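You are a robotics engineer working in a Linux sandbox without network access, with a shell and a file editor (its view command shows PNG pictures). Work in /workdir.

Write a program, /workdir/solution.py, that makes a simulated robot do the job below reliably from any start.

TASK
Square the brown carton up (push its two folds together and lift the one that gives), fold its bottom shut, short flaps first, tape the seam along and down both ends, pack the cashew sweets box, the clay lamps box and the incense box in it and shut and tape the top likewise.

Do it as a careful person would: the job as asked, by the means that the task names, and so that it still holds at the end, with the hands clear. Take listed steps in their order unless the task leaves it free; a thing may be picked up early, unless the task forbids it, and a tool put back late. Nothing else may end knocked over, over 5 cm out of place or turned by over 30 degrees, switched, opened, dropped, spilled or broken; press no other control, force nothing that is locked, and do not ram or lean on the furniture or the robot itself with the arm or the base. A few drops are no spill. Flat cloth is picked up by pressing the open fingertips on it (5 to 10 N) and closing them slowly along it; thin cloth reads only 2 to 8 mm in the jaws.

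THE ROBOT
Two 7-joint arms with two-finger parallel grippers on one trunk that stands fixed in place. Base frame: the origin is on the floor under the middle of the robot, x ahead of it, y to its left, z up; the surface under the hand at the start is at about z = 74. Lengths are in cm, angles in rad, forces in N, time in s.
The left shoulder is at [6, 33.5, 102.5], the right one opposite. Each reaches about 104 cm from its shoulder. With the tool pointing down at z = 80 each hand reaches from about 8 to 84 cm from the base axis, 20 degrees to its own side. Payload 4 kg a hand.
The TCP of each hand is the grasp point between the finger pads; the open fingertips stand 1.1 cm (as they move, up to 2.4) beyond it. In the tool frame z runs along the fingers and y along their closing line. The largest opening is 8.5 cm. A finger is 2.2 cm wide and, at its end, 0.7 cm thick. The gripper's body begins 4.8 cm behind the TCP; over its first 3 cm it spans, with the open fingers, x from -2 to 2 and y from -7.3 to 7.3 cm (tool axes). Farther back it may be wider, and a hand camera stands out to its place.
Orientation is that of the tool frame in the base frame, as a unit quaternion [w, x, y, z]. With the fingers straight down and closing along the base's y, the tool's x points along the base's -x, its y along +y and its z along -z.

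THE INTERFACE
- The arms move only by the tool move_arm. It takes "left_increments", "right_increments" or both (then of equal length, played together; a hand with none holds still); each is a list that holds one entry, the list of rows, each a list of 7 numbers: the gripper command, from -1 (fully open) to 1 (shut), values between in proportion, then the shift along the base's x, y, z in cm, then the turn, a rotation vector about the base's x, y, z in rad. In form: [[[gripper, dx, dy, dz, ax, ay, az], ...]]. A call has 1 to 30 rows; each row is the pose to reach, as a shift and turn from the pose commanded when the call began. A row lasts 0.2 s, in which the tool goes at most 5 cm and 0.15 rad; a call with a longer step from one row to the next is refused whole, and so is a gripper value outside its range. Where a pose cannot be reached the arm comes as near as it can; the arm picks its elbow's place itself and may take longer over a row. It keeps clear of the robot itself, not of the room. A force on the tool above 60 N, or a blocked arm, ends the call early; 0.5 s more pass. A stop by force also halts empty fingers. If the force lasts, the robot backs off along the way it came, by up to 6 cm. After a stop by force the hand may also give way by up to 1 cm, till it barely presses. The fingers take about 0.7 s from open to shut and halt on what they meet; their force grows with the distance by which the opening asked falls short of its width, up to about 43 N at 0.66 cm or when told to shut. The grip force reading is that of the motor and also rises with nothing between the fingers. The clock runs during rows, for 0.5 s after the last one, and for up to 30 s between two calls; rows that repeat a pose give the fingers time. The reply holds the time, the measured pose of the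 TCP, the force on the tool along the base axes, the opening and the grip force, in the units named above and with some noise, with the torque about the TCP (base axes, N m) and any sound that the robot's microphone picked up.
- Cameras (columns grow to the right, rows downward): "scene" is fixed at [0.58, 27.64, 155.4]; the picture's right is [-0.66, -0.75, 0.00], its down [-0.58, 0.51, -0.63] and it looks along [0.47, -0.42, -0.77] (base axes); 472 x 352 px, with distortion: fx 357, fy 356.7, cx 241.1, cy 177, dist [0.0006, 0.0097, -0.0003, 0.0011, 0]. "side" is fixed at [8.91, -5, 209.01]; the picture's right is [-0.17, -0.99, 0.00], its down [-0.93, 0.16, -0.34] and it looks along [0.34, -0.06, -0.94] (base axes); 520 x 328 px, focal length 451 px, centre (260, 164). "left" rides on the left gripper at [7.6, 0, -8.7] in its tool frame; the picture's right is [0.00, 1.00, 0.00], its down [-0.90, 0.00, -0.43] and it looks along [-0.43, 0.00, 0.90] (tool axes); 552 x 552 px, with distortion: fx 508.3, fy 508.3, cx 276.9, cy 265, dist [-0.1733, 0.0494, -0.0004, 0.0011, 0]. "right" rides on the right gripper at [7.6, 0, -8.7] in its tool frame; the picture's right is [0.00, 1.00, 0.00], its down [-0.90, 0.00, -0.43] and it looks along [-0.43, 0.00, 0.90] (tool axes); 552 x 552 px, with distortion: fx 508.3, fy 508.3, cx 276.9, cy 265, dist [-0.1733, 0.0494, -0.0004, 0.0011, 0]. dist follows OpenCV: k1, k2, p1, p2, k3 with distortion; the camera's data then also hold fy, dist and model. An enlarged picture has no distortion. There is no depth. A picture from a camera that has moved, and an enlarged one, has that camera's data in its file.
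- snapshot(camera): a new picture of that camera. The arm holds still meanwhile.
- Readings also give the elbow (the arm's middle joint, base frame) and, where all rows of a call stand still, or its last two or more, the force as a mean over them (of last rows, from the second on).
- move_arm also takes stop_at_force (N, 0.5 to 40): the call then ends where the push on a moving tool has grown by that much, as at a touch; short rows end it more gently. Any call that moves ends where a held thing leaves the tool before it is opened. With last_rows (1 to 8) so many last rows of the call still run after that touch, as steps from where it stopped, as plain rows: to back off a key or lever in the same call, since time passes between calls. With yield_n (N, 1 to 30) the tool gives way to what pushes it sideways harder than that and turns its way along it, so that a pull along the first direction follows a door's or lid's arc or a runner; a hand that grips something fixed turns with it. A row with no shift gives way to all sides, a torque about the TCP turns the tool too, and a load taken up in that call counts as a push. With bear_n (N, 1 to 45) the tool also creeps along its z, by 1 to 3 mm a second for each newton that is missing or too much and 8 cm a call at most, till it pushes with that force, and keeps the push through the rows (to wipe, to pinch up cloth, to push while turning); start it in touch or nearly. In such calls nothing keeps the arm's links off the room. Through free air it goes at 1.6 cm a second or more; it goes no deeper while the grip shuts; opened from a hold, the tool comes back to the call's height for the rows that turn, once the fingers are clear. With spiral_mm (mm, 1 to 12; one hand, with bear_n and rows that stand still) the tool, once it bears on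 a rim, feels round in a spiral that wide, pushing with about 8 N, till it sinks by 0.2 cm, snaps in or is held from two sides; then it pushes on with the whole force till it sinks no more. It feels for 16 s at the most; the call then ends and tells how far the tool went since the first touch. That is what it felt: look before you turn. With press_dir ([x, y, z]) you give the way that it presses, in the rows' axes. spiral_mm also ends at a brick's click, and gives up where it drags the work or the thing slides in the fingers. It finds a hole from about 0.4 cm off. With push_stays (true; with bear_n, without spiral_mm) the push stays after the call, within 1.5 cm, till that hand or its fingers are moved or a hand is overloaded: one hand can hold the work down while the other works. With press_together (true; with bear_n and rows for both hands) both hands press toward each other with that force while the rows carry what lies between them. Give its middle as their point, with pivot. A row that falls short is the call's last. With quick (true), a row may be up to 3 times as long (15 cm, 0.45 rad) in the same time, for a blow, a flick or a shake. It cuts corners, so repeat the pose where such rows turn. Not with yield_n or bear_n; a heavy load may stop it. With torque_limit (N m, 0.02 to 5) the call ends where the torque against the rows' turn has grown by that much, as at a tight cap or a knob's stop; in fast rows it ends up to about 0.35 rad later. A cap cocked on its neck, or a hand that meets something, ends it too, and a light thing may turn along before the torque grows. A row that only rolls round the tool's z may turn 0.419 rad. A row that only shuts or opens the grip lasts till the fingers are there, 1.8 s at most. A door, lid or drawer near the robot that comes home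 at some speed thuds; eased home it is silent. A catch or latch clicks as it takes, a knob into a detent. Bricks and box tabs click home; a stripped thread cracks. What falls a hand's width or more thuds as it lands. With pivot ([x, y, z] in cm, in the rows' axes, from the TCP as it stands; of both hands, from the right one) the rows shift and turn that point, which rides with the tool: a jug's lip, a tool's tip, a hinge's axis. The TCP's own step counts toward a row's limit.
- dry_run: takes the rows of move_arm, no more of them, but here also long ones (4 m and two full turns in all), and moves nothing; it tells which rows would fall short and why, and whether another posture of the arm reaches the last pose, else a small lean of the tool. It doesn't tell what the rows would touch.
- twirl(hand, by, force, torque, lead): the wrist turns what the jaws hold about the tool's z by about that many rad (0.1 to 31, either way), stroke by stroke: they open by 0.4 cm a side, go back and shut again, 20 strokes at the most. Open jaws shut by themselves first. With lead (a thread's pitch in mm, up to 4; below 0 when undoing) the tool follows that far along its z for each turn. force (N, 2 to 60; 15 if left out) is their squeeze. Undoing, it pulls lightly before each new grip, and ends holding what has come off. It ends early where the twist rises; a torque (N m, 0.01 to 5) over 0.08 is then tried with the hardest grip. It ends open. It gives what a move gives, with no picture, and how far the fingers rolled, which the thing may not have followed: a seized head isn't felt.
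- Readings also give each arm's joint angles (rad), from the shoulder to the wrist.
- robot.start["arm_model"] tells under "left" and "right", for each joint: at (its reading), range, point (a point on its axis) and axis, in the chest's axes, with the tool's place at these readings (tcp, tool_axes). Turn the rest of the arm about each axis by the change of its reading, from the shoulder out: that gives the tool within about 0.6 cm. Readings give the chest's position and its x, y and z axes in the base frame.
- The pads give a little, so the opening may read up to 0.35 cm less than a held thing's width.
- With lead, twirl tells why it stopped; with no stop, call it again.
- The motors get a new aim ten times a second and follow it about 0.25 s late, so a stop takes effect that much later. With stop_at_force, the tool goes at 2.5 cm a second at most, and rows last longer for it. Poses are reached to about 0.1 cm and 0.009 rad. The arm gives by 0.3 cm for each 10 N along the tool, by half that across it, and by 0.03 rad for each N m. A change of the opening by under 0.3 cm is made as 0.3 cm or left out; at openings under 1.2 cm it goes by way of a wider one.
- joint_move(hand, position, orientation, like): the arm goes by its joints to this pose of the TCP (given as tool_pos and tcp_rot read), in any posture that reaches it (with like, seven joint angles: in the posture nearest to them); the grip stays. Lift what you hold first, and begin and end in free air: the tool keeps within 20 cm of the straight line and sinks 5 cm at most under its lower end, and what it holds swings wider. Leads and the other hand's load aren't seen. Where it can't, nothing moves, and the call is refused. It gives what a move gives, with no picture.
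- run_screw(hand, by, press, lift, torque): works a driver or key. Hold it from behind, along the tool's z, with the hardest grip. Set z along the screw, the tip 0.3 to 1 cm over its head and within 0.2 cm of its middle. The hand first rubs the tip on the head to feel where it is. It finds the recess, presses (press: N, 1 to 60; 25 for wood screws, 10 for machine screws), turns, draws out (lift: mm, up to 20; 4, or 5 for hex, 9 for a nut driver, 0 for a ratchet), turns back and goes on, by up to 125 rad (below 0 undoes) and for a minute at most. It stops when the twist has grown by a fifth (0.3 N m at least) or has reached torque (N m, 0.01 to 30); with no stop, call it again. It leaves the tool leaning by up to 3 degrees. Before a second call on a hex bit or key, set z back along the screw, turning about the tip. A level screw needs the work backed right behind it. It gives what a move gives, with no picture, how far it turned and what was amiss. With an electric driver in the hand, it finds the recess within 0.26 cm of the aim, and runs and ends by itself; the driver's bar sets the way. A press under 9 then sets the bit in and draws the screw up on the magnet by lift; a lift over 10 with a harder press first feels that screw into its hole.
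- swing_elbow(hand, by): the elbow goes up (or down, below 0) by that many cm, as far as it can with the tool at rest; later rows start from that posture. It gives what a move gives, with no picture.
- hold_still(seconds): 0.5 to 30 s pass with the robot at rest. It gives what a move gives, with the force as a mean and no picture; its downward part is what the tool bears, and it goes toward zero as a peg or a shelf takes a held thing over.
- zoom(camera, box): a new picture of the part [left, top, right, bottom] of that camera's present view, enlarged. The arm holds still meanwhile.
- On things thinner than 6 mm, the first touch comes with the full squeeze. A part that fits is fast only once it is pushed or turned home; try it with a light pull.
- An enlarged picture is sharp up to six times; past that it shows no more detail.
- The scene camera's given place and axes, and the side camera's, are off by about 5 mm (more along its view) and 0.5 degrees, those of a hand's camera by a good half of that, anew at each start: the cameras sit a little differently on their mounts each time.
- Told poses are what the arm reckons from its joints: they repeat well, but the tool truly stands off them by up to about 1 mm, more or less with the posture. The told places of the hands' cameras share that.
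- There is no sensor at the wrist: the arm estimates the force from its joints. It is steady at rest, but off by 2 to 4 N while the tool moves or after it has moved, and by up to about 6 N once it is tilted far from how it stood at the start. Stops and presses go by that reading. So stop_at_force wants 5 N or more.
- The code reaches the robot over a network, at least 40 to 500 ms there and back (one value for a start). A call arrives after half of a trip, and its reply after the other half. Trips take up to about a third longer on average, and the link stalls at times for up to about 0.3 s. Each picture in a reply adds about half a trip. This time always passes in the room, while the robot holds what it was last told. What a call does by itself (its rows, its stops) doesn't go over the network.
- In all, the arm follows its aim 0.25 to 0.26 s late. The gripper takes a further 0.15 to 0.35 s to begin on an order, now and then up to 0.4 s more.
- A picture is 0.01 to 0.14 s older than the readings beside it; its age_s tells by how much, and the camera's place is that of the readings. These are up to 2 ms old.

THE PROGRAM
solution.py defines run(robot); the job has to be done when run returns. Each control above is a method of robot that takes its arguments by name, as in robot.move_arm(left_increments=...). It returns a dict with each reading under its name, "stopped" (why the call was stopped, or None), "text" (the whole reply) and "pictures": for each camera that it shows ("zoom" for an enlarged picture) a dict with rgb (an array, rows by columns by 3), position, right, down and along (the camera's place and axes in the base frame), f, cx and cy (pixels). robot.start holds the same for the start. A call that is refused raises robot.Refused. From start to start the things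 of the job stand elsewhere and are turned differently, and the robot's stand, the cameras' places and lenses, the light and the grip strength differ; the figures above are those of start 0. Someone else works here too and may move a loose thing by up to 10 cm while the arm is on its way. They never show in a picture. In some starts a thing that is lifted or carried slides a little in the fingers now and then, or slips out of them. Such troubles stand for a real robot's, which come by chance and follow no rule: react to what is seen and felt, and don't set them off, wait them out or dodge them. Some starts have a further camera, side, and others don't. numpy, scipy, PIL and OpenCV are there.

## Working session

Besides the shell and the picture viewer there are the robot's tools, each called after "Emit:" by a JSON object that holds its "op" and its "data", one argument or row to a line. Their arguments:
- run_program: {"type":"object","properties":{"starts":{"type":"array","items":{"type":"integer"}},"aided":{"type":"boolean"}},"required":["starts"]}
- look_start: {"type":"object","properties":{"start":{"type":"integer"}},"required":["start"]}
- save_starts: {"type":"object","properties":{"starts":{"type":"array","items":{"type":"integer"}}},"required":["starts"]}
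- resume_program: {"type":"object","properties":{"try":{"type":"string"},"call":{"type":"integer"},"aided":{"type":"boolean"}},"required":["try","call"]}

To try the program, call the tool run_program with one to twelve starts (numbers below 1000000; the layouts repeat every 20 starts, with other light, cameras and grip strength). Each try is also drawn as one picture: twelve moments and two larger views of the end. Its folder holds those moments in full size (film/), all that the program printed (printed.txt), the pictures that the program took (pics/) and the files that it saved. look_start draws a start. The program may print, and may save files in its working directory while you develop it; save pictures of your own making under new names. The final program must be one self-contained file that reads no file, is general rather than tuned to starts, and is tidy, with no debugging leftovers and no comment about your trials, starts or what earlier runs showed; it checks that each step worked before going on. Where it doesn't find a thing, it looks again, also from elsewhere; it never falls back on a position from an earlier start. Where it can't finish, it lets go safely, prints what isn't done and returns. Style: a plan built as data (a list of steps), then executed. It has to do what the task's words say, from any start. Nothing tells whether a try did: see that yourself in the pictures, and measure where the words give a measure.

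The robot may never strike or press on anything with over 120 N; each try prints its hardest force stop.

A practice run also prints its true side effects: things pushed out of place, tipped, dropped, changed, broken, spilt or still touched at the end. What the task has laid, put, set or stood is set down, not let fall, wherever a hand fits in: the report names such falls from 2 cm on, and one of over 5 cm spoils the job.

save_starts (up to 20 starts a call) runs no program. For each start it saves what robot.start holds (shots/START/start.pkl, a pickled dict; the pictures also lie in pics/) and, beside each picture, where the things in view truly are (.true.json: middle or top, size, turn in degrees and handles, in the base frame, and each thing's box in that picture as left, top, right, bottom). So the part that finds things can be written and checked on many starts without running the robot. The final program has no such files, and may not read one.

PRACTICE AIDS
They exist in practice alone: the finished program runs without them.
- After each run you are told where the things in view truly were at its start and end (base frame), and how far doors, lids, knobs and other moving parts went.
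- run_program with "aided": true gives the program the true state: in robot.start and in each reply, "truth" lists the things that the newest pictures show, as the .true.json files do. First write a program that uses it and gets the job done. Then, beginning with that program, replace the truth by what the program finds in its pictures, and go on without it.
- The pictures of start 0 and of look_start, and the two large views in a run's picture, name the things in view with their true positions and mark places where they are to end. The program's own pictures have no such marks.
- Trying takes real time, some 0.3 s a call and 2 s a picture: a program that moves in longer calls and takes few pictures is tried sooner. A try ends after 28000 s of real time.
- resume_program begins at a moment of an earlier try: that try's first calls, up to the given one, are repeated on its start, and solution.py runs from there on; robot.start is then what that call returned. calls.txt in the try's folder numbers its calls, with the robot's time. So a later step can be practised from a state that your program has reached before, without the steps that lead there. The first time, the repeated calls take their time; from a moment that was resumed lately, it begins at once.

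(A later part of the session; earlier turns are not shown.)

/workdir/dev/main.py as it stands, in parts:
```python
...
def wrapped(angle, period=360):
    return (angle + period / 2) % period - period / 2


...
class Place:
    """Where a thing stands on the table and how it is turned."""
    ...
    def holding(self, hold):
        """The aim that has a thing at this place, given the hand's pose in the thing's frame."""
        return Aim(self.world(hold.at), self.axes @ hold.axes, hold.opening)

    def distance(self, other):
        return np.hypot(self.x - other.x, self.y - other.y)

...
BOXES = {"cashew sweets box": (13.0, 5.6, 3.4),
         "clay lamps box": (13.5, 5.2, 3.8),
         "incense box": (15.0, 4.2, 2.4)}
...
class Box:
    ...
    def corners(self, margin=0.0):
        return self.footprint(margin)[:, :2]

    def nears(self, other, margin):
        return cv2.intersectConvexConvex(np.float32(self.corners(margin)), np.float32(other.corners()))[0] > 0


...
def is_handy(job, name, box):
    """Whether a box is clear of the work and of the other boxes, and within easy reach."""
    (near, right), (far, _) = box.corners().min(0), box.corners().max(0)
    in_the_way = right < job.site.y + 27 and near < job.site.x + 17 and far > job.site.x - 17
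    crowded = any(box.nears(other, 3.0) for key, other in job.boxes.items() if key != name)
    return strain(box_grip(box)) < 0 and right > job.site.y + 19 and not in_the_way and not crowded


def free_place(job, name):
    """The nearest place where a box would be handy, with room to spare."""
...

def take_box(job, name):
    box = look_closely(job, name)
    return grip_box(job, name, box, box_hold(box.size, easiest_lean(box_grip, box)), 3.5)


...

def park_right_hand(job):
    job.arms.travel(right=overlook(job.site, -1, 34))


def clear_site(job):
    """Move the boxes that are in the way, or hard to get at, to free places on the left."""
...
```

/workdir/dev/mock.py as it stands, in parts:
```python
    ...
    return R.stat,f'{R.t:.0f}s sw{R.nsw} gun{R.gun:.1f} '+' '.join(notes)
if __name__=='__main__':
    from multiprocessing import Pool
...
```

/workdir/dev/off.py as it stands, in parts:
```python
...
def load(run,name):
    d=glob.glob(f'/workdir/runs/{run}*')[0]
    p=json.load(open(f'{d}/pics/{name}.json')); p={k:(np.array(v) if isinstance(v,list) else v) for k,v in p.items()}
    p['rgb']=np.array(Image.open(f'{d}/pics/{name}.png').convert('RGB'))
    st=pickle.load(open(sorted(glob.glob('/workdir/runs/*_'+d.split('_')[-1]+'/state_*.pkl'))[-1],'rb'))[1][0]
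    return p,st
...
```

View /workdir/runs/058_start52/film.png

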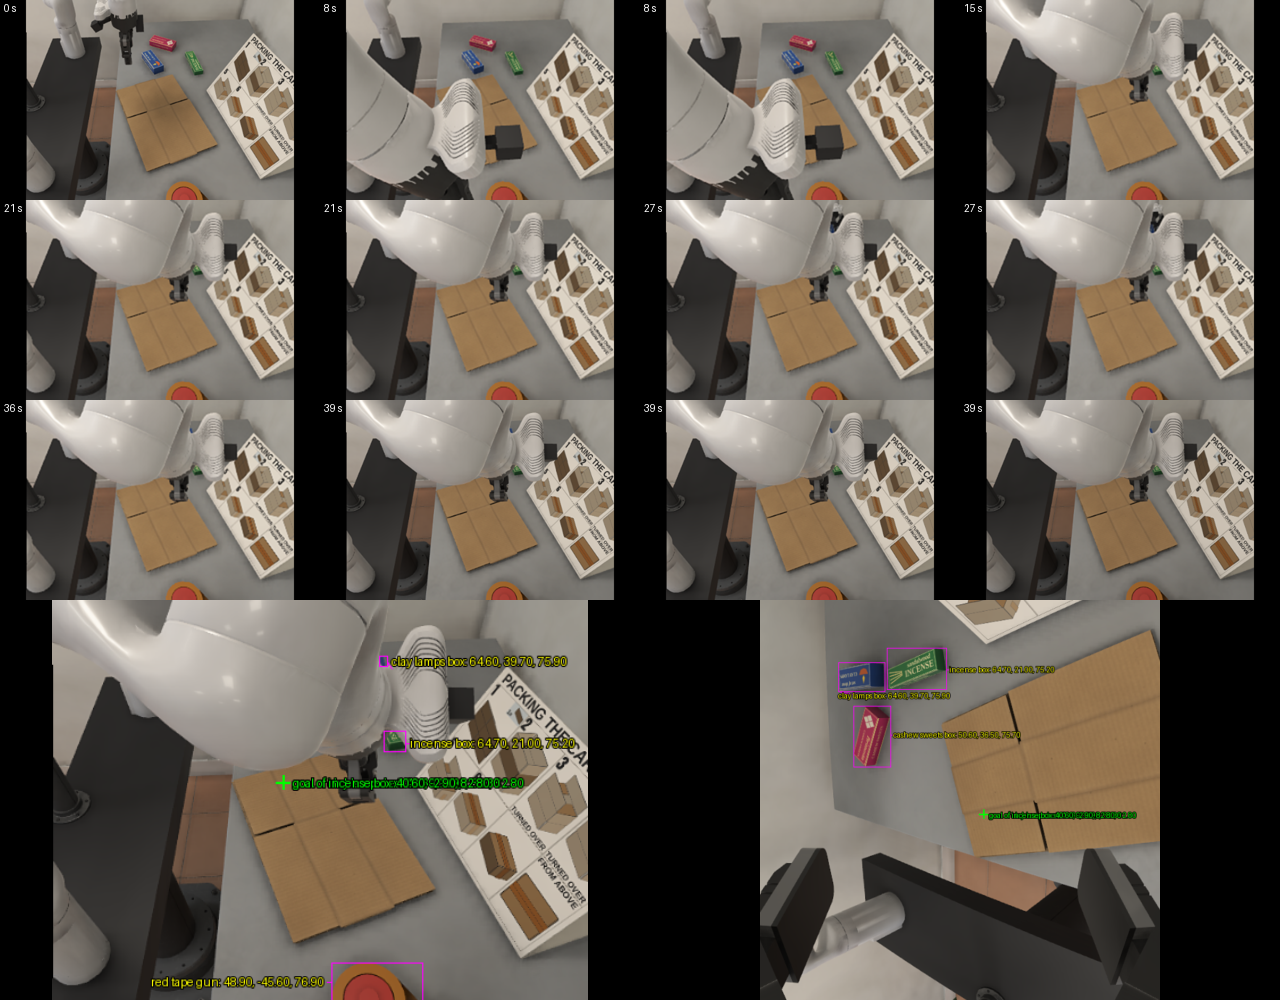

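```bash
cd /workdir; python3 - <<'E'
import pickle,glob
for r in ['058_start52','058_start57','058_start38','058_start28','058_start29','058_start30']+[g.split('/')[-1] for g in glob.glob('runs/0*_start32')+glob.glob('runs/0*_start12')]:
    fs=sorted(glob.glob(f'runs/{r}/state_*.pkl'))
    if not fs: continue
    n,(j,a),c=pickle.load(open(fs[0],'rb'))
    print(r,round(j['near_edge'],1),round(j['left_edge'],1),j['site'][2],{k:round(v,1) for k,v in j['gun'][2].items()})
E
cat dev/mock.py | head -120; grep -n "def first_edge" -A14 dev/src/b_vision.py
```

```text
058_start52 28.6 51.2 {'x': np.float64(45.0), 'y': np.float64(-2.7585041974191427), 'turn': 0.0} {'x': np.float64(49.1), 'y': np.float64(-45.8), 'turn': np.float64(10.7), 'roll': 0, 'pitch': 0}
058_start57 33.2 51.2 {'x': np.float64(46.197718560547884), 'y': np.float64(-7.676900608648829), 'turn': 0.0} {'x': np.float64(53.7), 'y': np.float64(-50.7), 'turn': np.float64(10.8), 'roll': 0, 'pitch': 0}
058_start38 33.4 51.1 {'x': np.float64(46.40874217497445), 'y': np.float64(-7.63264106019858), 'turn': 0.0} {'x': np.float64(53.9), 'y': np.float64(-50.6), 'turn': np.float64(10.9), 'roll': 0, 'pitch': 0}
058_start28 38.5 44.5 {'x': np.float64(51.45337509282249), 'y': -10, 'turn': 0.0} {'x': np.float64(59.0), 'y': np.float64(-60.6), 'turn': np.float64(10.6), 'roll': 0, 'pitch': 0}
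058_start29 28.5 44.5 {'x': np.float64(45.0), 'y': -10, 'turn': 0.0} {'x': np.float64(49.0), 'y': np.float64(-60.9), 'turn': np.float64(10.3), 'roll': 0, 'pitch': 0}
058_start30 33.3 44.7 {'x': np.float64(46.27051027215311), 'y': -10, 'turn': 0.0} {'x': np.float64(53.8), 'y': np.float64(-60.8), 'turn': np.float64(10.4), 'roll': 0, 'pitch': 0}
051_start32 28.2 51.4 {'x': np.float64(45.0), 'y': np.float64(-2.6636553474064755), 'turn': 0.0} {'x': np.float64(48.7), 'y': np.float64(-45.7), 'turn': np.float64(10.6), 'roll': 0, 'pitch': 0}
042_start12 28.4 50.9 {'x': np.float64(45.0), 'y': np.float64(-2.6895846094156326), 'turn': 0.0} {'x': np.float64(48.9), 'y': np.float64(-45.7), 'turn': np.float64(10.8)}
043_start12 28.5 51.9 {'x': np.float64(45.0), 'y': np.float64(-2.679692142348273), 'turn': 0.0} {'x': np.float64(49.0), 'y': np.float64(-45.7), 'turn': np.float64(10.8)}
import sys,pickle,json,glob
sys.path.insert(0,'/workdir/dev')
exec(open('/workdir/dev/main.py').read())
np.set_printoptions(precision=2,suppress=True,linewidth=200)
GUNS={5:(38.9,-60.6),8:(58.9,-60.6),9:(48.9,-60.6),10:(58.9,-65.6),13:(48.9,-50.6),17:(53.9,-45.6)}
def things(s):
    T={}
    for f in glob.glob(f'/workdir/shots/{s}/pics/*.true.json'):
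        for t in json.load(open(f))['things']: T[t['name']]=t
    if 'red tape gun' not in T: T['red tape gun']={'centre':[*GUNS[s],0],'yaw':10}
    return T
LIM=np.array([[-3.054,3.054],[-2.199,2.199],[-3.054,3.054],[0.035,2.53],[-3.054,3.054],[-2.042,2.042],[-3.054,3.054]])
HAND=np.array([(0,0,1.5,1.2),(0,4.5,-4,2.2),(0,-4.5,-4,2.2),(0,0,-9,4.5),(7.6,0,-9.8,2.8),(0,0,-14,4.3),(0,0,-20,4.3),(0,0,-26,4.5)])
GUNGAP=8
class Mock:
    class Refused(Exception): pass
    def __init__(s,n):
        s.start=pickle.load(open(f'/workdir/shots/{n}/start.pkl','rb'))
        s.ch={h:Chain(s.start['arm_model'][h],s.start['chest position']) for h in SIDES}
        s.q={h:vec(*s.start[h+'_joint angles']) for h in SIDES}
        a=Arms(s); s.cmd=dict(a.aims); s.t=0; s.stat={}; s.lastbad={}; s.nsw=0; s.job=None; s.gun=99
    def rec(s,k,v):
        f=sys._getframe(1)
        while f.f_code.co_name in ('rec','watch','move_arm','swing_elbow','_play','move','move_both','shift','grip','touch','_rows_with_elbow_up','views_from','roll','travel','<genexpr>','joint_move'): f=f.f_back
        key=(f'{f.f_code.co_name}:{f.f_lineno}',k)
        if v<0 and v<s.stat.get(key,0) and (key in s.stat or s.t-s.lastbad.get(k,-99)>6): s.stat[key]=v
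        if v<0: s.lastbad[k]=s.t
    def balls(s,h):
        P,_,R=s.ch[h].posture(s.q[h]); t=np.linspace(0,1,7)[:,None]
        return np.vstack([np.c_[P[1]+t*(P[3]-P[1]),[6]*7][2:],np.c_[P[3]+t*(P[5]-P[3]),[5.5]*7],np.c_[P[7]+HAND[:,:3]@R.T,HAND[:,3]]])
    def watch(s,hands):
        for h in hands:
            q=s.q[h]; H=h[0].upper()
            s.rec(H+'j6',2.02-abs(q[5])); s.rec(H+'j7',2.95-abs(q[6])); s.rec(H+'near',2.48-q[3]); s.rec(H+'far',q[3]-0.4)
            s.rec(H+'j135',2.7-abs(q[[0,2,4]]).max()); s.rec(H+'flip',q[5]+0.55)
        L,R=s.balls('left'),s.balls('right')
        s.rec('arms',(np.linalg.norm(L[:,None,:3]-R[None,:,:3],axis=2)-L[:,3:]-R[:,3]).min()-1.5)
        if s.job and s.job.arms.holding['right']:
            P,_,A=s.ch['right'].posture(s.q['right']); hd=s.job.holds['right']
            G=P[7]+(np.array([(x,-1.7,3.2) for x in (-14,-11,-8)])-hd.at)@hd.axes@A.T
            t=np.linspace(0,1,20)[:,None]; U=np.vstack([P[1]+t*(P[3]-P[1]),P[1]-25*t*Z])
            g=np.linalg.norm(G[:,None]-U[None],axis=2).min(); s.gun=min(s.gun,g); s.rec('gun',g-GUNGAP)
        s.rec('Rlow',R[4,2]-95); s.rec('wall',s.wall-(L[:,1]+L[:,3]).max())
        for H,B in (('L',L),('R',R)):
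            s.rec(H+'trunk',(np.linalg.norm(np.maximum(abs(B[5:,:3]-(0,0,95))-(10,28,16),0),axis=1)-B[5:,3]).min()-2)
    def reading(s,stopped=None):
        r={'stopped':stopped,'text':''}
        for h in SIDES:
            a=s.cmd[h]; r.update({h+'_tool_pos':a.at,h+'_tcp_rot':np.roll(Rotation.from_matrix(a.axes).as_quat(),1),h+'_width':a.opening+0.5 if a.opening>1 else 2.2,h+'_joint angles':s.q[h],h+'_contact_force':[0,0,0]})
        return r
    def hold_still(s,seconds): s.t+=seconds; return s.reading()
    def swing_elbow(s,hand,by):
        c=s.ch[hand]; s.t+=1.5; s.nsw+=1
        for _ in range(150):
            q=s.q[hand]; P,A,_=c.posture(q); n=np.linalg.svd(np.hstack([np.cross(A,P[7]-P[:7])/30,A]).T)[2][-1]
            best=max([c.reaching(q+d*n,s.cmd[hand]) for d in (0,.04,-.04)],key=lambda q:c.posture(q)[0][3,2]-100*np.maximum(abs(q)-LIM[:,1],0).sum())
            if abs(best-q).max()<5e-3: break
            s.q[hand]=best
        s.watch([hand]); return s.reading()
    def joint_move(s,hand,position,orientation,like):
        c=s.ch[hand]; s.t+=3; s.rec(hand[0].upper()+'JM',-1)
        aim=s.cmd[hand]=Aim(np.array(position),Rotation.from_quat(np.roll(orientation,-1)).as_matrix(),s.cmd[hand].opening)
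        q=np.array(like); P,_,R=c.posture(q); tv=turn_between(R,aim.axes)
        for t in np.linspace(0,1,25): q=c.reaching(q+0.2*(like-q),Aim(P[7]+t*(aim.at-P[7]),Rotation.from_rotvec(t*tv).as_matrix()@R,0))
        s.q[hand]=c.reaching(q,aim); s.watch([hand]); return s.reading()
    def move_arm(s,stop_at_force=None,**kw):
        rows={h:kw[h+'_increments'][0] for h in SIDES if h+'_increments' in kw}; st=dict(s.cmd); s.t+=0.8
        for k in range(len(next(iter(rows.values())))):
            s.t+=0.2
            for h in rows:
                r=np.array(rows[h][k]); p=np.array(rows[h][k-1]) if k else np.zeros(7)
                assert np.linalg.norm(r[1:4]-p[1:4])<=5 and (Rotation.from_rotvec(r[4:])*Rotation.from_rotvec(p[4:]).inv()).magnitude()<=0.15
                s.cmd[h]=Aim(st[h].at+r[1:4],Rotation.from_rotvec(r[4:]).as_matrix()@st[h].axes,(1-r[0])*OPEN/2)
                s.q[h]=s.ch[h].reaching(s.q[h],s.cmd[h])
            s.watch(rows)
        return s.reading('as much as was asked' if stop_at_force and stop_at_force!=8 else None)
def fake_force(self,hand):
    who=sys._getframe(1); L=who.f_locals
    if who.f_code.co_name=='press_down': return L['force']*Z
    if who.f_code.co_name in('square_up','swing_up'): return -17*Y
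    return np.zeros(3)
Arms.force=fake_force; Arms.squeeze=lambda s,l:10
def simulate(n,last=99,only=None,site=None):
    T=things(n); R=Mock(n); g=T['red tape gun']['centre']; R.wall=g[1]+123
    class V:
        eye=vec(52,16,0); features=lambda:(np.zeros((0,2)),np.zeros((0,128))); on_level=lambda p,h:np.zeros((0,3))
    Job.view=lambda j,h:V
    def flat(j):
        next(j.carton_views())
        if j.carton is None:
            c=T['brown carton inside']; j.carton=Place(*Place(*c['top'][:2],c['yaw']).world([8.5,4.5,0])[:2],c['yaw']+90)
    def see(j,views,states):
        new=[s for s in states if s!=(j.posture,j.flaps)]
        if new: j.posture,j.flaps=new[0]
        j.skew,j.folds=0,(CLOSED if sys._getframe(2).f_code.co_name=='seam_is_taped' else j.flaps); return True
    def fb(j,name,views):
        if name not in j.boxes: j.boxes[name]=Box(Place(*T[name]['centre'][:2],wrapped(T[name]['yaw']+20,180)-20),BOXES[name])
        return True
    def ip(j,name):
        j.views_from(left=above(j.carton,50)); j.boxes.pop(name,None)
        y={'ca':-8.5 if name in j.packed else -4.2,'cl':4.6,'in':-1.8}[name[:2]]
        j.packed[name]=Box(Place(*j.carton.world(y*Y)[:2],j.carton.turn),BOXES[name]); return True
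    G=globals(); G['see_held_gun']=lambda j:True; G['see_held_box']=lambda *a:None; G['best_fit']=lambda v,n,s,g,sp:(g[0],1.0); G['see_contents']=lambda j:ip(j,'cashew sweets box')
    for k,st in enumerate(PLAN):
        if st.name.startswith('pack'): PLAN[k]=replace(st,worked=partial(ip,name=st.act.keywords['name']))
    def fg(j,views): j.gun=GunPlace(*g[:2],10); return True
    Job.see_flat_carton,Job.find_carton,Job.find_box,Job.find_gun=flat,see,fb,fg
    G=globals(); G['first_edge']=lambda v,start,out,length: min(length,g[1]+105-start[1]) if out[1] else 21; G['see_gun_grip']=lambda j:None; G['tape_contrast']=lambda *a:np.ones(3)
    job=R.job=Job(R); notes=[]
    dc=G.setdefault('_dc',drag_clear)
    def dcl(j,name): notes.append('DRAG'+name[:2]); g=free_place(j,name); dc(j,name); j.boxes[name]=replace(j.boxes[name],place=replace(g,turn=j.boxes[name].place.turn))
    G['drag_clear']=dcl
    for k,step in enumerate(PLAN[:last+1]):
        if k and site: job.tape_site=site
        if only and k not in only:
            job.carton=job.carton if k<2 else job.site; job.posture,job.flaps=(BOTTOM_UP if k<12 else UPRIGHT),TENTED; continue
        for _ in range(step.tries):
            if k==1: before=dict(job.boxes)
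            step.act(job); job.tape_laid=True
            if k==1: notes+=[f"{n[:2]}>{b.place.x:.0f},{b.place.y:.0f},{b.place.turn:.0f}" for n,b in job.boxes.items() if b.place.distance(before[n].place)>0]
182:def first_edge(view, start, outward, length):
183-    """How far from start the first long straight edge crosses the table's plane, or the view ends."""
184-    steps, across = np.arange(0, length, 0.25), np.arange(-16, 16, 0.25)
185-    grid = start + steps[:, None, None] * outward + across[:, None] * np.cross(Z, outward)
186-    shade = np.log(cv2.blur(sample(view.rgb, view.pixels(grid)), (9, 3)) + 0.05)
187-    change = shade[4:] - shade[:-4]
188-    strength = np.percentile(abs(change[..., 1]) + 2 * abs(change[..., 0] - change[..., 2]), 20, axis=1)
189-    strong = np.flatnonzero(strength > 0.05)
190-    return steps[strong[0] + 4] if len(strong) else length
191-
192-
```

```bash
cd /workdir; cat > dev/mc.py <<'E'
import sys,json,glob,time
exec(open('/workdir/dev/main.py').read())
GUNS={5:(38.9,-60.6),8:(58.9,-60.6),9:(48.9,-60.6),10:(53.9,-60.6),13:(48.9,-50.6),17:(53.9,-50.6)}
def things(s):
    T={}
    for f in glob.glob(f'/workdir/shots/{s}/pics/*.true.json'):
        for t in json.load(open(f))['things']: T[t['name']]=t
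    if 'red tape gun' not in T: T['red tape gun']={'centre':[*GUNS[s],0],'yaw':10}
    return T
class J: pass
def trial(a):
    s,seed=a; rng=np.random.default_rng(seed*100+s); T=things(s); g=T['red tape gun']['centre']
    job=J(); job.near_edge=g[0]-20.5+rng.normal()*.2; job.left_edge=g[1]+105+rng.normal()*.3; job.posture=None
    job.site=Place(np.clip(45, job.near_edge + 13, job.near_edge + 20), max(-10, g[1] + 43))
    job.boxes={n:Box(Place(*(T[n]['centre'][:2]+rng.normal(size=2)*.2),wrapped(T[n]['yaw']+20,180)-20),BOXES[n]) for n in BOXES}
    def shove(n,turn=0):
        for _ in range(50):
            b=job.boxes[n]; r,t=rng.uniform(5,10),rng.uniform(0,6.28)
            nb=replace(b,place=Place(b.place.x+r*np.cos(t),b.place.y+r*np.sin(t),b.place.turn+rng.normal()*turn))
            if not any(nb.nears(o,.5) for k,o in job.boxes.items() if k!=n) and nb.corners()[:,1].max()<job.left_edge and nb.corners()[:,0].min()>job.near_edge: job.boxes[n]=nb; return
    if seed: shove(rng.choice(list(BOXES)))
    class A: holding={'left':None}
    job.arms=A; moves=[]
    G=globals(); G['park_right_hand']=lambda j:None
    def tb(j,n): A.holding['left']=n
    def pb(j,place=None):
        n=A.holding['left']; p=place or free_place(j,n); moves.append(p.distance(j.boxes[n].place)); j.boxes[n]=replace(j.boxes[n],place=Place(p.x+rng.normal()*.2,p.y+rng.normal()*.2,p.turn))
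        if seed and rng.random()<0.15: shove(n,15)
    G['take_box'],G['put_box']=tb,pb
    t=time.process_time()
    for _ in range(6):
        clear_site(job)
        if all(is_handy(job,n,b) for n,b in job.boxes.items()): return s,1,len(moves),time.process_time()-t
    return s,0,len(moves),time.process_time()-t
if __name__=='__main__':
    from multiprocessing import Pool
    N=int(sys.argv[1]) if len(sys.argv)>1 else 20
    R=np.array(Pool().map(trial,[(s,k) for s in range(20) for k in range(N)])).reshape(20,N,4)
    for s in range(20): print(s,things(s)['red tape gun']['centre'][:2],'ok %.2f'%R[s,:,1].mean(),int(R[s,0,1]),'moves %.1f %d'%(R[s,:,2].mean(),R[s,:,2].max()),'cpu %.1f %.1f'%(R[s,:,3].mean(),R[s,:,3].max()))
E
nproc; time python3 dev/mc.py 15
```

```text
2
0 [48.9, -60.6] ok 0.93 1 moves 3.5 5 cpu 0.5 2.2
1 [43.9, -55.6] ok 1.00 1 moves 3.4 5 cpu 0.4 0.6
2 [53.9, -55.6] ok 1.00 1 moves 3.5 5 cpu 0.3 0.4
3 [43.9, -55.6] ok 1.00 1 moves 3.2 4 cpu 0.3 0.6
4 [53.9, -55.6] ok 1.00 1 moves 2.8 4 cpu 0.2 0.3
5 [38.9, -60.6] ok 1.00 1 moves 3.7 6 cpu 0.5 0.7
6 [43.9, -60.6] ok 1.00 1 moves 3.2 5 cpu 0.4 0.5
7 [43.9, -55.6] ok 1.00 1 moves 2.9 5 cpu 0.4 0.5
8 [58.9, -60.6] ok 1.00 1 moves 3.3 5 cpu 0.4 0.5
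9 [48.9, -60.6] ok 1.00 1 moves 3.3 4 cpu 0.5 0.6
10 [53.9, -60.6] ok 1.00 1 moves 3.2 5 cpu 0.3 0.4
11 [43.9, -65.6] ok 0.93 1 moves 3.4 5 cpu 0.7 2.3
12 [48.9, -45.6] ok 1.00 1 moves 2.3 3 cpu 0.3 0.5
13 [48.9, -50.6] ok 1.00 1 moves 3.1 5 cpu 0.3 0.6
14 [38.9, -55.6] ok 1.00 1 moves 3.1 4 cpu 0.4 0.5
15 [48.9, -50.6] ok 1.00 1 moves 2.2 3 cpu 0.4 0.6
16 [43.9, -60.6] ok 1.00 1 moves 3.2 4 cpu 0.4 0.5
17 [53.9, -50.6] ok 1.00 1 moves 3.4 5 cpu 0.3 0.4
18 [53.9, -50.6] ok 1.00 1 moves 2.5 4 cpu 0.2 0.4
19 [38.9, -55.6] ok 1.00 1 moves 3.6 7 cpu 0.4 0.6
real	1m0.434s
user	1m57.691s
sys	0m0.132s
```

```bash
cd /workdir; for f in $(grep -l "slipped out" runs/*/printed.txt); do d=$(dirname $f); grep -H "left the tool\|leaves the tool\|no longer\|slipp\|lost" $d/log.txt | cut -c1-200 | head -3; done | head -30; echo; sed -n '/== 21 /,/== 22 /p' runs/058_start57/log.txt | cut -c1-150 | grep -v "fit \|pic" | head -40
```

```text
runs/042_start3/log.txt:14 24s put_box:848 L(31.2,21.2,81.0)F(0,0,-1)w5.1 | lw=2 ! stopped in row 4 (left hand): the held thing left the tool
runs/042_start3/log.txt:109 236s fold_flaps:1122 L(37.2,-10.7,101.0)F(-3,2,1)w0.0 | bbf=67.1 btf=2.5 fbf=11.4 lbf=89.2 lw=91.9 rbf=87.6 C(37.4,-9.3,87.7)-97,90 ?rq(-1.2,1.3,-1.0,2.1,-0.8,0.6,0.6)e(21,
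runs/042_start3/log.txt:126 275s swivel:1149 L(35.2,-12.0,90.2)F(-0,-0,-0)w6.0 R(44.9,-32.0,90.1)F(-1,0,0)w6.0 | bbf=48.9 fbf=50.3 lbf=87.3 lw=90 rbf=87.3 C(35.9,-14.4,87.6)-151,90 ! stopped in row 6 
runs/042_start5/log.txt:27 43s put_box:848 L(58.8,21.1,79.9)F(2,-2,0)w3.7 | lw=2 ! stopped in row 10 (left hand): the held thing left the tool
runs/042_start5/log.txt:91 178s fold_flaps:1119 R(41.3,-21.3,95.2)F(3,-2,1)w0.5 | bbf=65.9 fbf=5.3 ftf=5.2 lbf=89.2 lw=92.1 rbf=87.7 C(28.9,-11.1,87.6)-86,90 ?rq(-1.1,1.0,-0.7,2.3,-1.1,0.9,1.0)e(22,-6
runs/042_start5/log.txt:95 187s fold_flaps:1122 L(31.3,-10.8,100.8)F(-2,2,2)w0.0 | bbf=68.6 btf=1.7 fbf=18 lbf=89.2 lw=92.1 rbf=88.2 C(30.6,-9.8,87.6)-94,90 ?rq(-1.1,1.0,-0.7,2.3,-1.1,0.9,1.0)e(22,-65
runs/043_start2/log.txt:94 173s fold_flaps:1121 L(43.4,-9.9,98.5)F(1,-0,0)w8.5 R(49.7,-20.9,95.2)F(-0,2,7)w0.5 | bbf=64.2 ftf=2.6 lbf=89.1 lw=92.1 rbf=87.2 C(37.1,-11.0,87.6)-86,90 ?rq(-1.0,1.1,-0.8,2
runs/043_start2/log.txt:97 181s fold_flaps:1123 L(38.1,-10.5,101.2)F(-3,4,2)w0.0 R(50.0,-21.1,95.3)F(1,3,5)w0.5 | bbf=64.5 btf=1.2 fbf=9.4 lbf=89.1 lw=91.9 rbf=87.3 C(38.4,-10.1,87.7)-92,90 ?rq(-1.0,1
runs/043_start2/log.txt:98 182s fold_flaps:1123 L(40.2,-10.6,101.0)F(-4,1,4)w0.0 R(50.2,-21.2,95.4)F(1,3,6)w0.5 | bbf=66.3 btf=2.5 fbf=12.9 lbf=89.2 lw=91.9 rbf=87.5 C(40.2,-9.7,87.6)-97,90 ?rq(-1.0,1
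runs/043_start5/log.txt:27 41s put_box:849 L(58.5,21.1,79.8)F(0,1,2)w3.7 | lw=2 ! stopped in row 10 (left hand): the held thing left the tool
runs/043_start5/log.txt:95 184s fold_flaps:1123 L(31.6,-10.9,100.9)F(-6,1,2)w0.0 | bbf=68 btf=2.2 fbf=17.5 lbf=89.2 lw=92 rbf=87.9 C(31.1,-9.2,87.6)-97,90 ?rq(-1.1,1.0,-0.7,2.3,-1.1,0.9,1.0)e(22,-65,1
runs/043_start5/log.txt:137 268s tape_seam:1285 L(38.2,-20.7,95.0)F(1,-0,1)w8.5 | bbf=90.3 fbf=90.3 lbf=90 lw=89.7 rbf=90 C(38.3,-10.5,87.6)-148,90 ! stopped in row 4 (left hand): the held thing left 
runs/051_start31/log.txt:34 53s put_box:910 L(43.2,-1.8,81.7)F(-0,-0,-0)w4.7 | lw=2 C(41.5,-21.5,74.2)-90,0 ! stopped in row 6 (left hand): the held thing left the tool
runs/051_start31/log.txt:102 198s fold_flaps:1184 L(36.6,-10.8,101.0)F(-3,2,-0)w0.0 | bbf=67 btf=2.6 fbf=11.8 lbf=89.2 lw=91.9 rbf=87.6 C(36.8,-9.3,87.6)-97,90 ?rq(-1.1,1.1,-0.8,2.1,-1.0,0.8,0.8)e(23,
runs/051_start31/log.txt:145 279s tape_seam:1395 L(42.8,-20.6,94.8)F(1,-1,-1)w8.5 | bbf=90.3 fbf=90.3 lbf=90 lw=89.7 rbf=90 C(42.6,-10.5,87.6)-148,90 ! heard: rip stopped in row 4 (left hand): the hel
runs/051_start32/log.txt:82 161s fold_flaps:1184 L(38.1,-3.5,101.1)F(-3,-0,0)w0.0 | bbf=67.4 btf=2.5 fbf=11.1 lbf=89.2 lw=92 rbf=87.7 C(38.4,-2.0,87.6)-98,90 ?rq(-0.6,0.9,-0.4,2.2,-1.5,1.1,1.1)e(33,-5
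runs/051_start32/log.txt:109 214s grasp_gun:1319 R(44.2,-48.2,89.0)F(2,-2,2)w0.0 | bbf=48.5 btf=1.4 fbf=49.4 lbf=87.2 lw=90 rbf=87.3 C(42.4,-10.4,87.6)-146,90 ?rq(-0.3,0.5,0.8,2.5,-1.7,1.0,2.6)e(25,-3
runs/051_start32/log.txt:136 264s tape_seam:1395 L(42.5,-20.5,94.5)F(1,-1,-2)w8.5 | bbf=90.3 fbf=90.3 lbf=90 lw=89.8 rbf=90 C(42.4,-10.3,87.6)-146,90 ! stopped in row 4 (left hand): the held thing lef
runs/051_start37/log.txt:138 261s tape_seam:1395 L(42.5,-20.6,94.6)F(-0,-0,1)w8.5 | bbf=90.3 fbf=90.3 lbf=90 lw=89.5 rbf=90 C(42.1,-10.6,87.6)-146,90 ! heard: rip stopped in row 4 (left hand): the hel
runs/051_start37/log.txt:156 308s tape_seam:1410 L(43.3,-11.5,95.8)F(0,3,1)w6.4 R(24.5,-33.5,109.8)F(-4,0,-5)w2.2 | bbf=90.2 fbf=90.2 ftf=1.1 lbf=90 lw=89.5 rbf=90 C(42.3,-10.5,87.6)-145,90 ! stopped 
runs/051_start37/log.txt:314 634s pack:954 L(66.3,19.8,98.3)F(1,1,0)w3.7 | bbf=90.1 fbf=90.1 ftf=1.2 lbf=89.9 lw=89.5 C(55.3,-7.9,79.2)-90,90 ! stopped in row 12 (left hand): the held thing left the t
runs/052_start20/log.txt:95 172s fold_flaps:1247 L(38.8,-10.6,101.0)F(-4,4,-1)w0.0 | bbf=67.9 btf=2.8 fbf=13.3 lbf=89.2 lw=91.9 rbf=87.7 C(38.9,-8.9,87.6)-99,90 ?rq(-1.1,1.3,-1.0,2.1,-0.8,0.7,0.6)e(21
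runs/052_start20/log.txt:123 222s grasp_gun:1390 R(46.0,-62.7,93.2)F(4,1,-2)w0.0 | bbf=48.6 fbf=49.8 lbf=87.2 lw=90 rbf=87.3 C(42.3,-10.7,87.6)-147,90 ?rq(-1.5,0.5,-0.7,1.9,-0.5,0.5,1.6)e(7,-54,139) !
runs/052_start20/log.txt:149 265s tape_seam:1466 L(42.2,-20.6,94.7)F(-2,1,-2)w8.5 | bbf=90.3 fbf=90.3 lbf=90 lw=89.8 rbf=90 C(42.2,-10.6,87.6)-147,90 ! heard: rip stopped in row 4 (left hand): the hel
runs/052_start26/log.txt:24 39s put_box:960 L(63.9,21.2,79.9)F(-2,-1,1)w3.7 | lw=2 ! stopped in row 18 (left hand): the held thing left the tool
runs/052_start26/log.txt:89 172s fold_flaps:1244 R(47.1,-21.1,95.7)F(0,-2,-1)w0.6 | bbf=59.4 ftf=5.6 lbf=89 lw=92.1 rbf=87.6 C(34.1,-11.4,87.6)-86,90 ?rq(-1.2,1.3,-1.1,2.1,-0.7,0.6,0.4)e(20,-70,116) !
runs/052_start26/log.txt:91 176s fold_flaps:1244 R(46.8,-21.1,95.1)F(0,0,2)w0.5 | bbf=65.5 ftf=5.2 lbf=89.2 lw=92.1 rbf=87.4 C(34.1,-11.3,87.6)-86,90 ?rq(-0.7,0.9,-0.2,2.1,-1.3,1.3,1.0)e(31,-54,129) !
runs/052_start27/log.txt:137 283s tape_seam:1466 L(42.1,-20.6,95.0)F(0,-0,0)w8.5 | bbf=90.3 fbf=90.3 ftf=1.1 lbf=90 lw=89.3 rbf=90 C(42.0,-10.7,87.6)-146,90 ! heard: rip stopped in row 4 (left hand): 
runs/052_start27/log.txt:154 330s tape_seam:1481 L(43.2,-11.5,95.9)F(1,1,0)w6.5 | bbf=90.2 fbf=90.2 ftf=1.3 lbf=90 lw=89.4 rbf=90 C(42.3,-10.7,87.6)-145,90 ! stopped in row 4 (left hand): the held thi
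runs/052_start27/log.txt:159 340s travel:534 R(44.3,-55.0,101.5)F(-0,1,1)w0.0 | bbf=90.2 fbf=90.2 ftf=1.5 lbf=90 lw=89.4 rbf=90 C(41.7,-6.1,87.6)-159,90 ! heard: thud stopped in row 13 (right hand): t

== 21 tape the top seam
   seen find_carton True (47.2,-17.8,-56.6) skew -0.1 folds (88,88,50,52)
294 593s tape_seam:1560 L(42.5,-20.7,91.8)F(-1,-1,2)w8.5 | bbf=90 btf=51.6 fbf=90 ftf=49.6 ltf=87.6 lw=89.5 rbf=89.7 rtf=87.7 C(51.9,-25.1,79.2)-147,9
295 596s press_down:1269 L(42.7,-20.5,85.8)F(0,1,11)w8.7 | bbf=90 btf=89.6 fbf=90 ftf=90 lbf=89.7 ltf=89.7 rbf=89.7 rtf=89.7 C(51.9,-25.1,79.2)-147,90
296 597s press_down:1274 L(42.7,-20.6,85.7)F(-2,3,19)w8.7 | bbf=90 btf=90.3 fbf=90 ftf=90.3 lbf=89.7 ltf=90 rbf=89.7 rtf=90 C(51.9,-25.1,79.2)-147,90
297 598s press_down:1274 L(42.7,-20.6,85.7)F(-4,3,24)w8.7 | bbf=90 btf=90.3 fbf=90 ftf=90.3 lbf=89.7 ltf=90 rbf=89.7 rtf=90 C(51.9,-25.1,79.2)-147,90
   HELD rtg (12.9,-1.7,3.6) 53
298 601s tape_seam:1563 L(42.7,-20.6,85.7)F(-3,2,24)w8.7 R(60.8,-9.3,99.3)F(-2,0,-0)w2.2 | bbf=90 btf=90.3 fbf=90 ftf=90.3 lbf=89.7 ltf=90 rbf=89.7 rt
   seen held gun False (-5.0,-1.7,3.3) 43.8
300 607s withdraw_gun:1594 L(42.7,-20.6,85.7)F(-3,3,24)w8.7 R(48.2,-49.5,99.0)F(-2,2,2)w2.2 | bbf=90 btf=90.3 fbf=90 ftf=90.3 lbf=89.7 ltf=90 lw=89.5 
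301 608s back_off:1024 L(42.6,-20.4,91.3)F(-1,-1,0)w8.5 R(48.3,-49.4,100.7)F(-2,0,-4)w2.2 | bbf=90 btf=52 fbf=90 ftf=52 lbf=89.7 ltf=87.7 lw=89.5 rbf=
302 610s back_off:1024 L(42.5,-20.4,104.0)F(-2,1,0)w8.5 R(48.3,-49.4,104.1)F(-1,0,-5)w2.2 | bbf=90 btf=52 fbf=90 ftf=51.9 lbf=89.7 ltf=87.7 lw=89.5 rb
303 612s travel:563 L(50.8,-2.5,117.8)F(-1,-0,2)w8.5 | btf=52 fbf=90 ftf=51.9 lbf=89.7 ltf=87.7 lw=89.5 rbf=89.7 rtf=87.7 C(51.9,-25.1,79.2)-147,90
   seen find_carton True (47.3,-17.8,-56.4) skew -0.1 folds (88,89,53,52)
   seen tape [ 0.04  0.02  0.33  0.54  6.42 10.17  1.5   1.48  0.68  0.61  0.53  0.07]
== 20 take the tape gun for the top
   seen held gun False (-5.0,-1.7,3.3) 43.8
   seen held gun False (-5.0,-1.7,3.3) 43.8
   HELD rtg (3.1,-1.6,14.7) 61
307 616s travel:563 R(51.6,-52.8,102.5)F(0,-1,-5)w2.2 | btf=52 fbf=90 ftf=51.9 lbf=89.7 ltf=87.7 lw=89.5 rbf=89.7 rtf=87.7 C(51.9,-25.1,79.2)-147,90
308 617s raise_elbow:539 R(51.6,-52.8,102.6)F(1,-1,-5)w2.2 | btf=52 fbf=90 ftf=51.9 lbf=89.7 ltf=87.7 lw=89.5 rbf=89.7 rtf=87.7 C(51.9,-25.1,79.2)-147
309 619s return_gun:1524 R(49.3,-53.3,92.3)F(0,-2,-3)w2.2 | bbf=90 btf=52 fbf=90 ftf=51.9 ltf=87.7 lw=89.5 rbf=89.7 rtf=87.7 C(51.9,-25.1,79.2)-147,90
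   HELD rtg (9.0,-1.7,11.5) 0
310 626s set_down:1004 R(49.2,-53.3,78.4)F(1,-0,-2)w2.2 | bbf=90 btf=52 fbf=90 ftf=51.9 lbf=89.7 ltf=87.7 lw=89.5 rbf=89.7 rtf=87.7 C(51.9,-25.1,79.2)
311 627s set_down:1006 R(49.4,-53.2,78.4)F(0,-2,-0)w5.6 | bbf=90 btf=52 fbf=90 ftf=51.9 lbf=89.7 ltf=87.7 lw=89.5 rbf=89.7 rtf=87.7 C(51.9,-25.1,79.2)
312 630s return_gun:1527 R(54.0,-51.5,100.9)F(1,-0,0)w8.5 | btf=52 fbf=90 ftf=51.9 lbf=89.7 ltf=87.7 lw=89.5 rbf=89.7 rtf=87.7 C(51.9,-25.1,79.2)-147,
313 632s travel:563 L(50.7,-2.5,117.8)F(-1,-1,1)w8.5 R(50.9,-33.0,117.7)F(-3,-2,-2)w8.5 | btf=52 ftf=51.9 lbf=89.7 ltf=87.7 lw=89.5 rtf=87.7 C(51.9,-2
   seen find_carton True (47.0,-17.9,-56.5) skew -0.3 folds (92,80,53,54)
316 635s travel:563 R(54.1,-51.5,100.8)F(-0,-0,-2)w8.5 | btf=52 fbf=90 ftf=51.9 lbf=89.7 ltf=87.7 lw=89.5 rbf=89.7 rtf=87.7 C(51.9,-25.1,79.2)-147,90
   seen find_gun True (63.2,-49.0,11.2)0,0 err(-0.05,0.03,0.2)
318 638s travel:563 R(63.3,-50.0,100.9)F(2,-1,-2)w8.5 | btf=52 fbf=90 ftf=51.9 ltf=87.7 lw=89.5 rbf=89.7 rtf=87.7 C(51.9,-25.1,79.2)-147,90
   seen find_gun True (63.2,-49.0,11.0)0,0 err(0.02,-0.03,-0.0)
320 640s grasp_gun:1483 R(58.7,-51.5,89.2)F(-1,0,0)w5.5 | btf=52 fbf=90 ftf=51.9 lbf=89.7 ltf=87.7 lw=89.5 rbf=89.7 rtf=87.7 C(51.9,-25.1,79.2)-147,90
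321 642s close_on_handle:1418 R(58.7,-51.6,82.7)F(0,-0,1)w5.5 | btf=52 fbf=90 ftf=51.9 lbf=89.7 ltf=87.7 lw=89.5 rbf=89.7 rtf=87.7 C(51.9,-25.1,79.2)-
322 644s close_on_handle:1419 R(58.8,-51.6,77.2)F(-0,-1,1)w5.5 | bbf=90 btf=52 fbf=90 ftf=51.9 lbf=89.7 ltf=87.7 lw=89.5 rbf=89.7 rtf=87.7 C(51.9,-25.
323 646s close_on_handle:1421 R(58.7,-51.5,77.2)F(1,-2,2)w2.2 | bbf=90 btf=52 fbf=90 ftf=51.9 lbf=89.7 ltf=87.7 lw=89.5 rbf=89.7 rtf=87.7 C(51.9,-25.1
   seen held gun True (-4.8,-1.7,3.4) 41.3
   HELD rtg (3.3,-1.8,3.7) 1
325 647s grasp_gun:1488 R(58.7,-51.6,79.1)F(-1,-1,-6)w2.2 | bbf=90 btf=52 fbf=90 ftf=51.9 lbf=89.7 ltf=87.7 lw=89.5 rbf=89.7 rtf=87.7 C(51.9,-25.1,79.
326 650s grasp_gun:1489 R(61.1,-51.1,90.6)F(2,-2,-5)w2.2 | btf=52 fbf=90 ftf=51.9 lbf=89.7 ltf=87.7 lw=89.5 rbf=89.7 rtf=87.7 C(51.9,-25.1,79.2)-147,9
```

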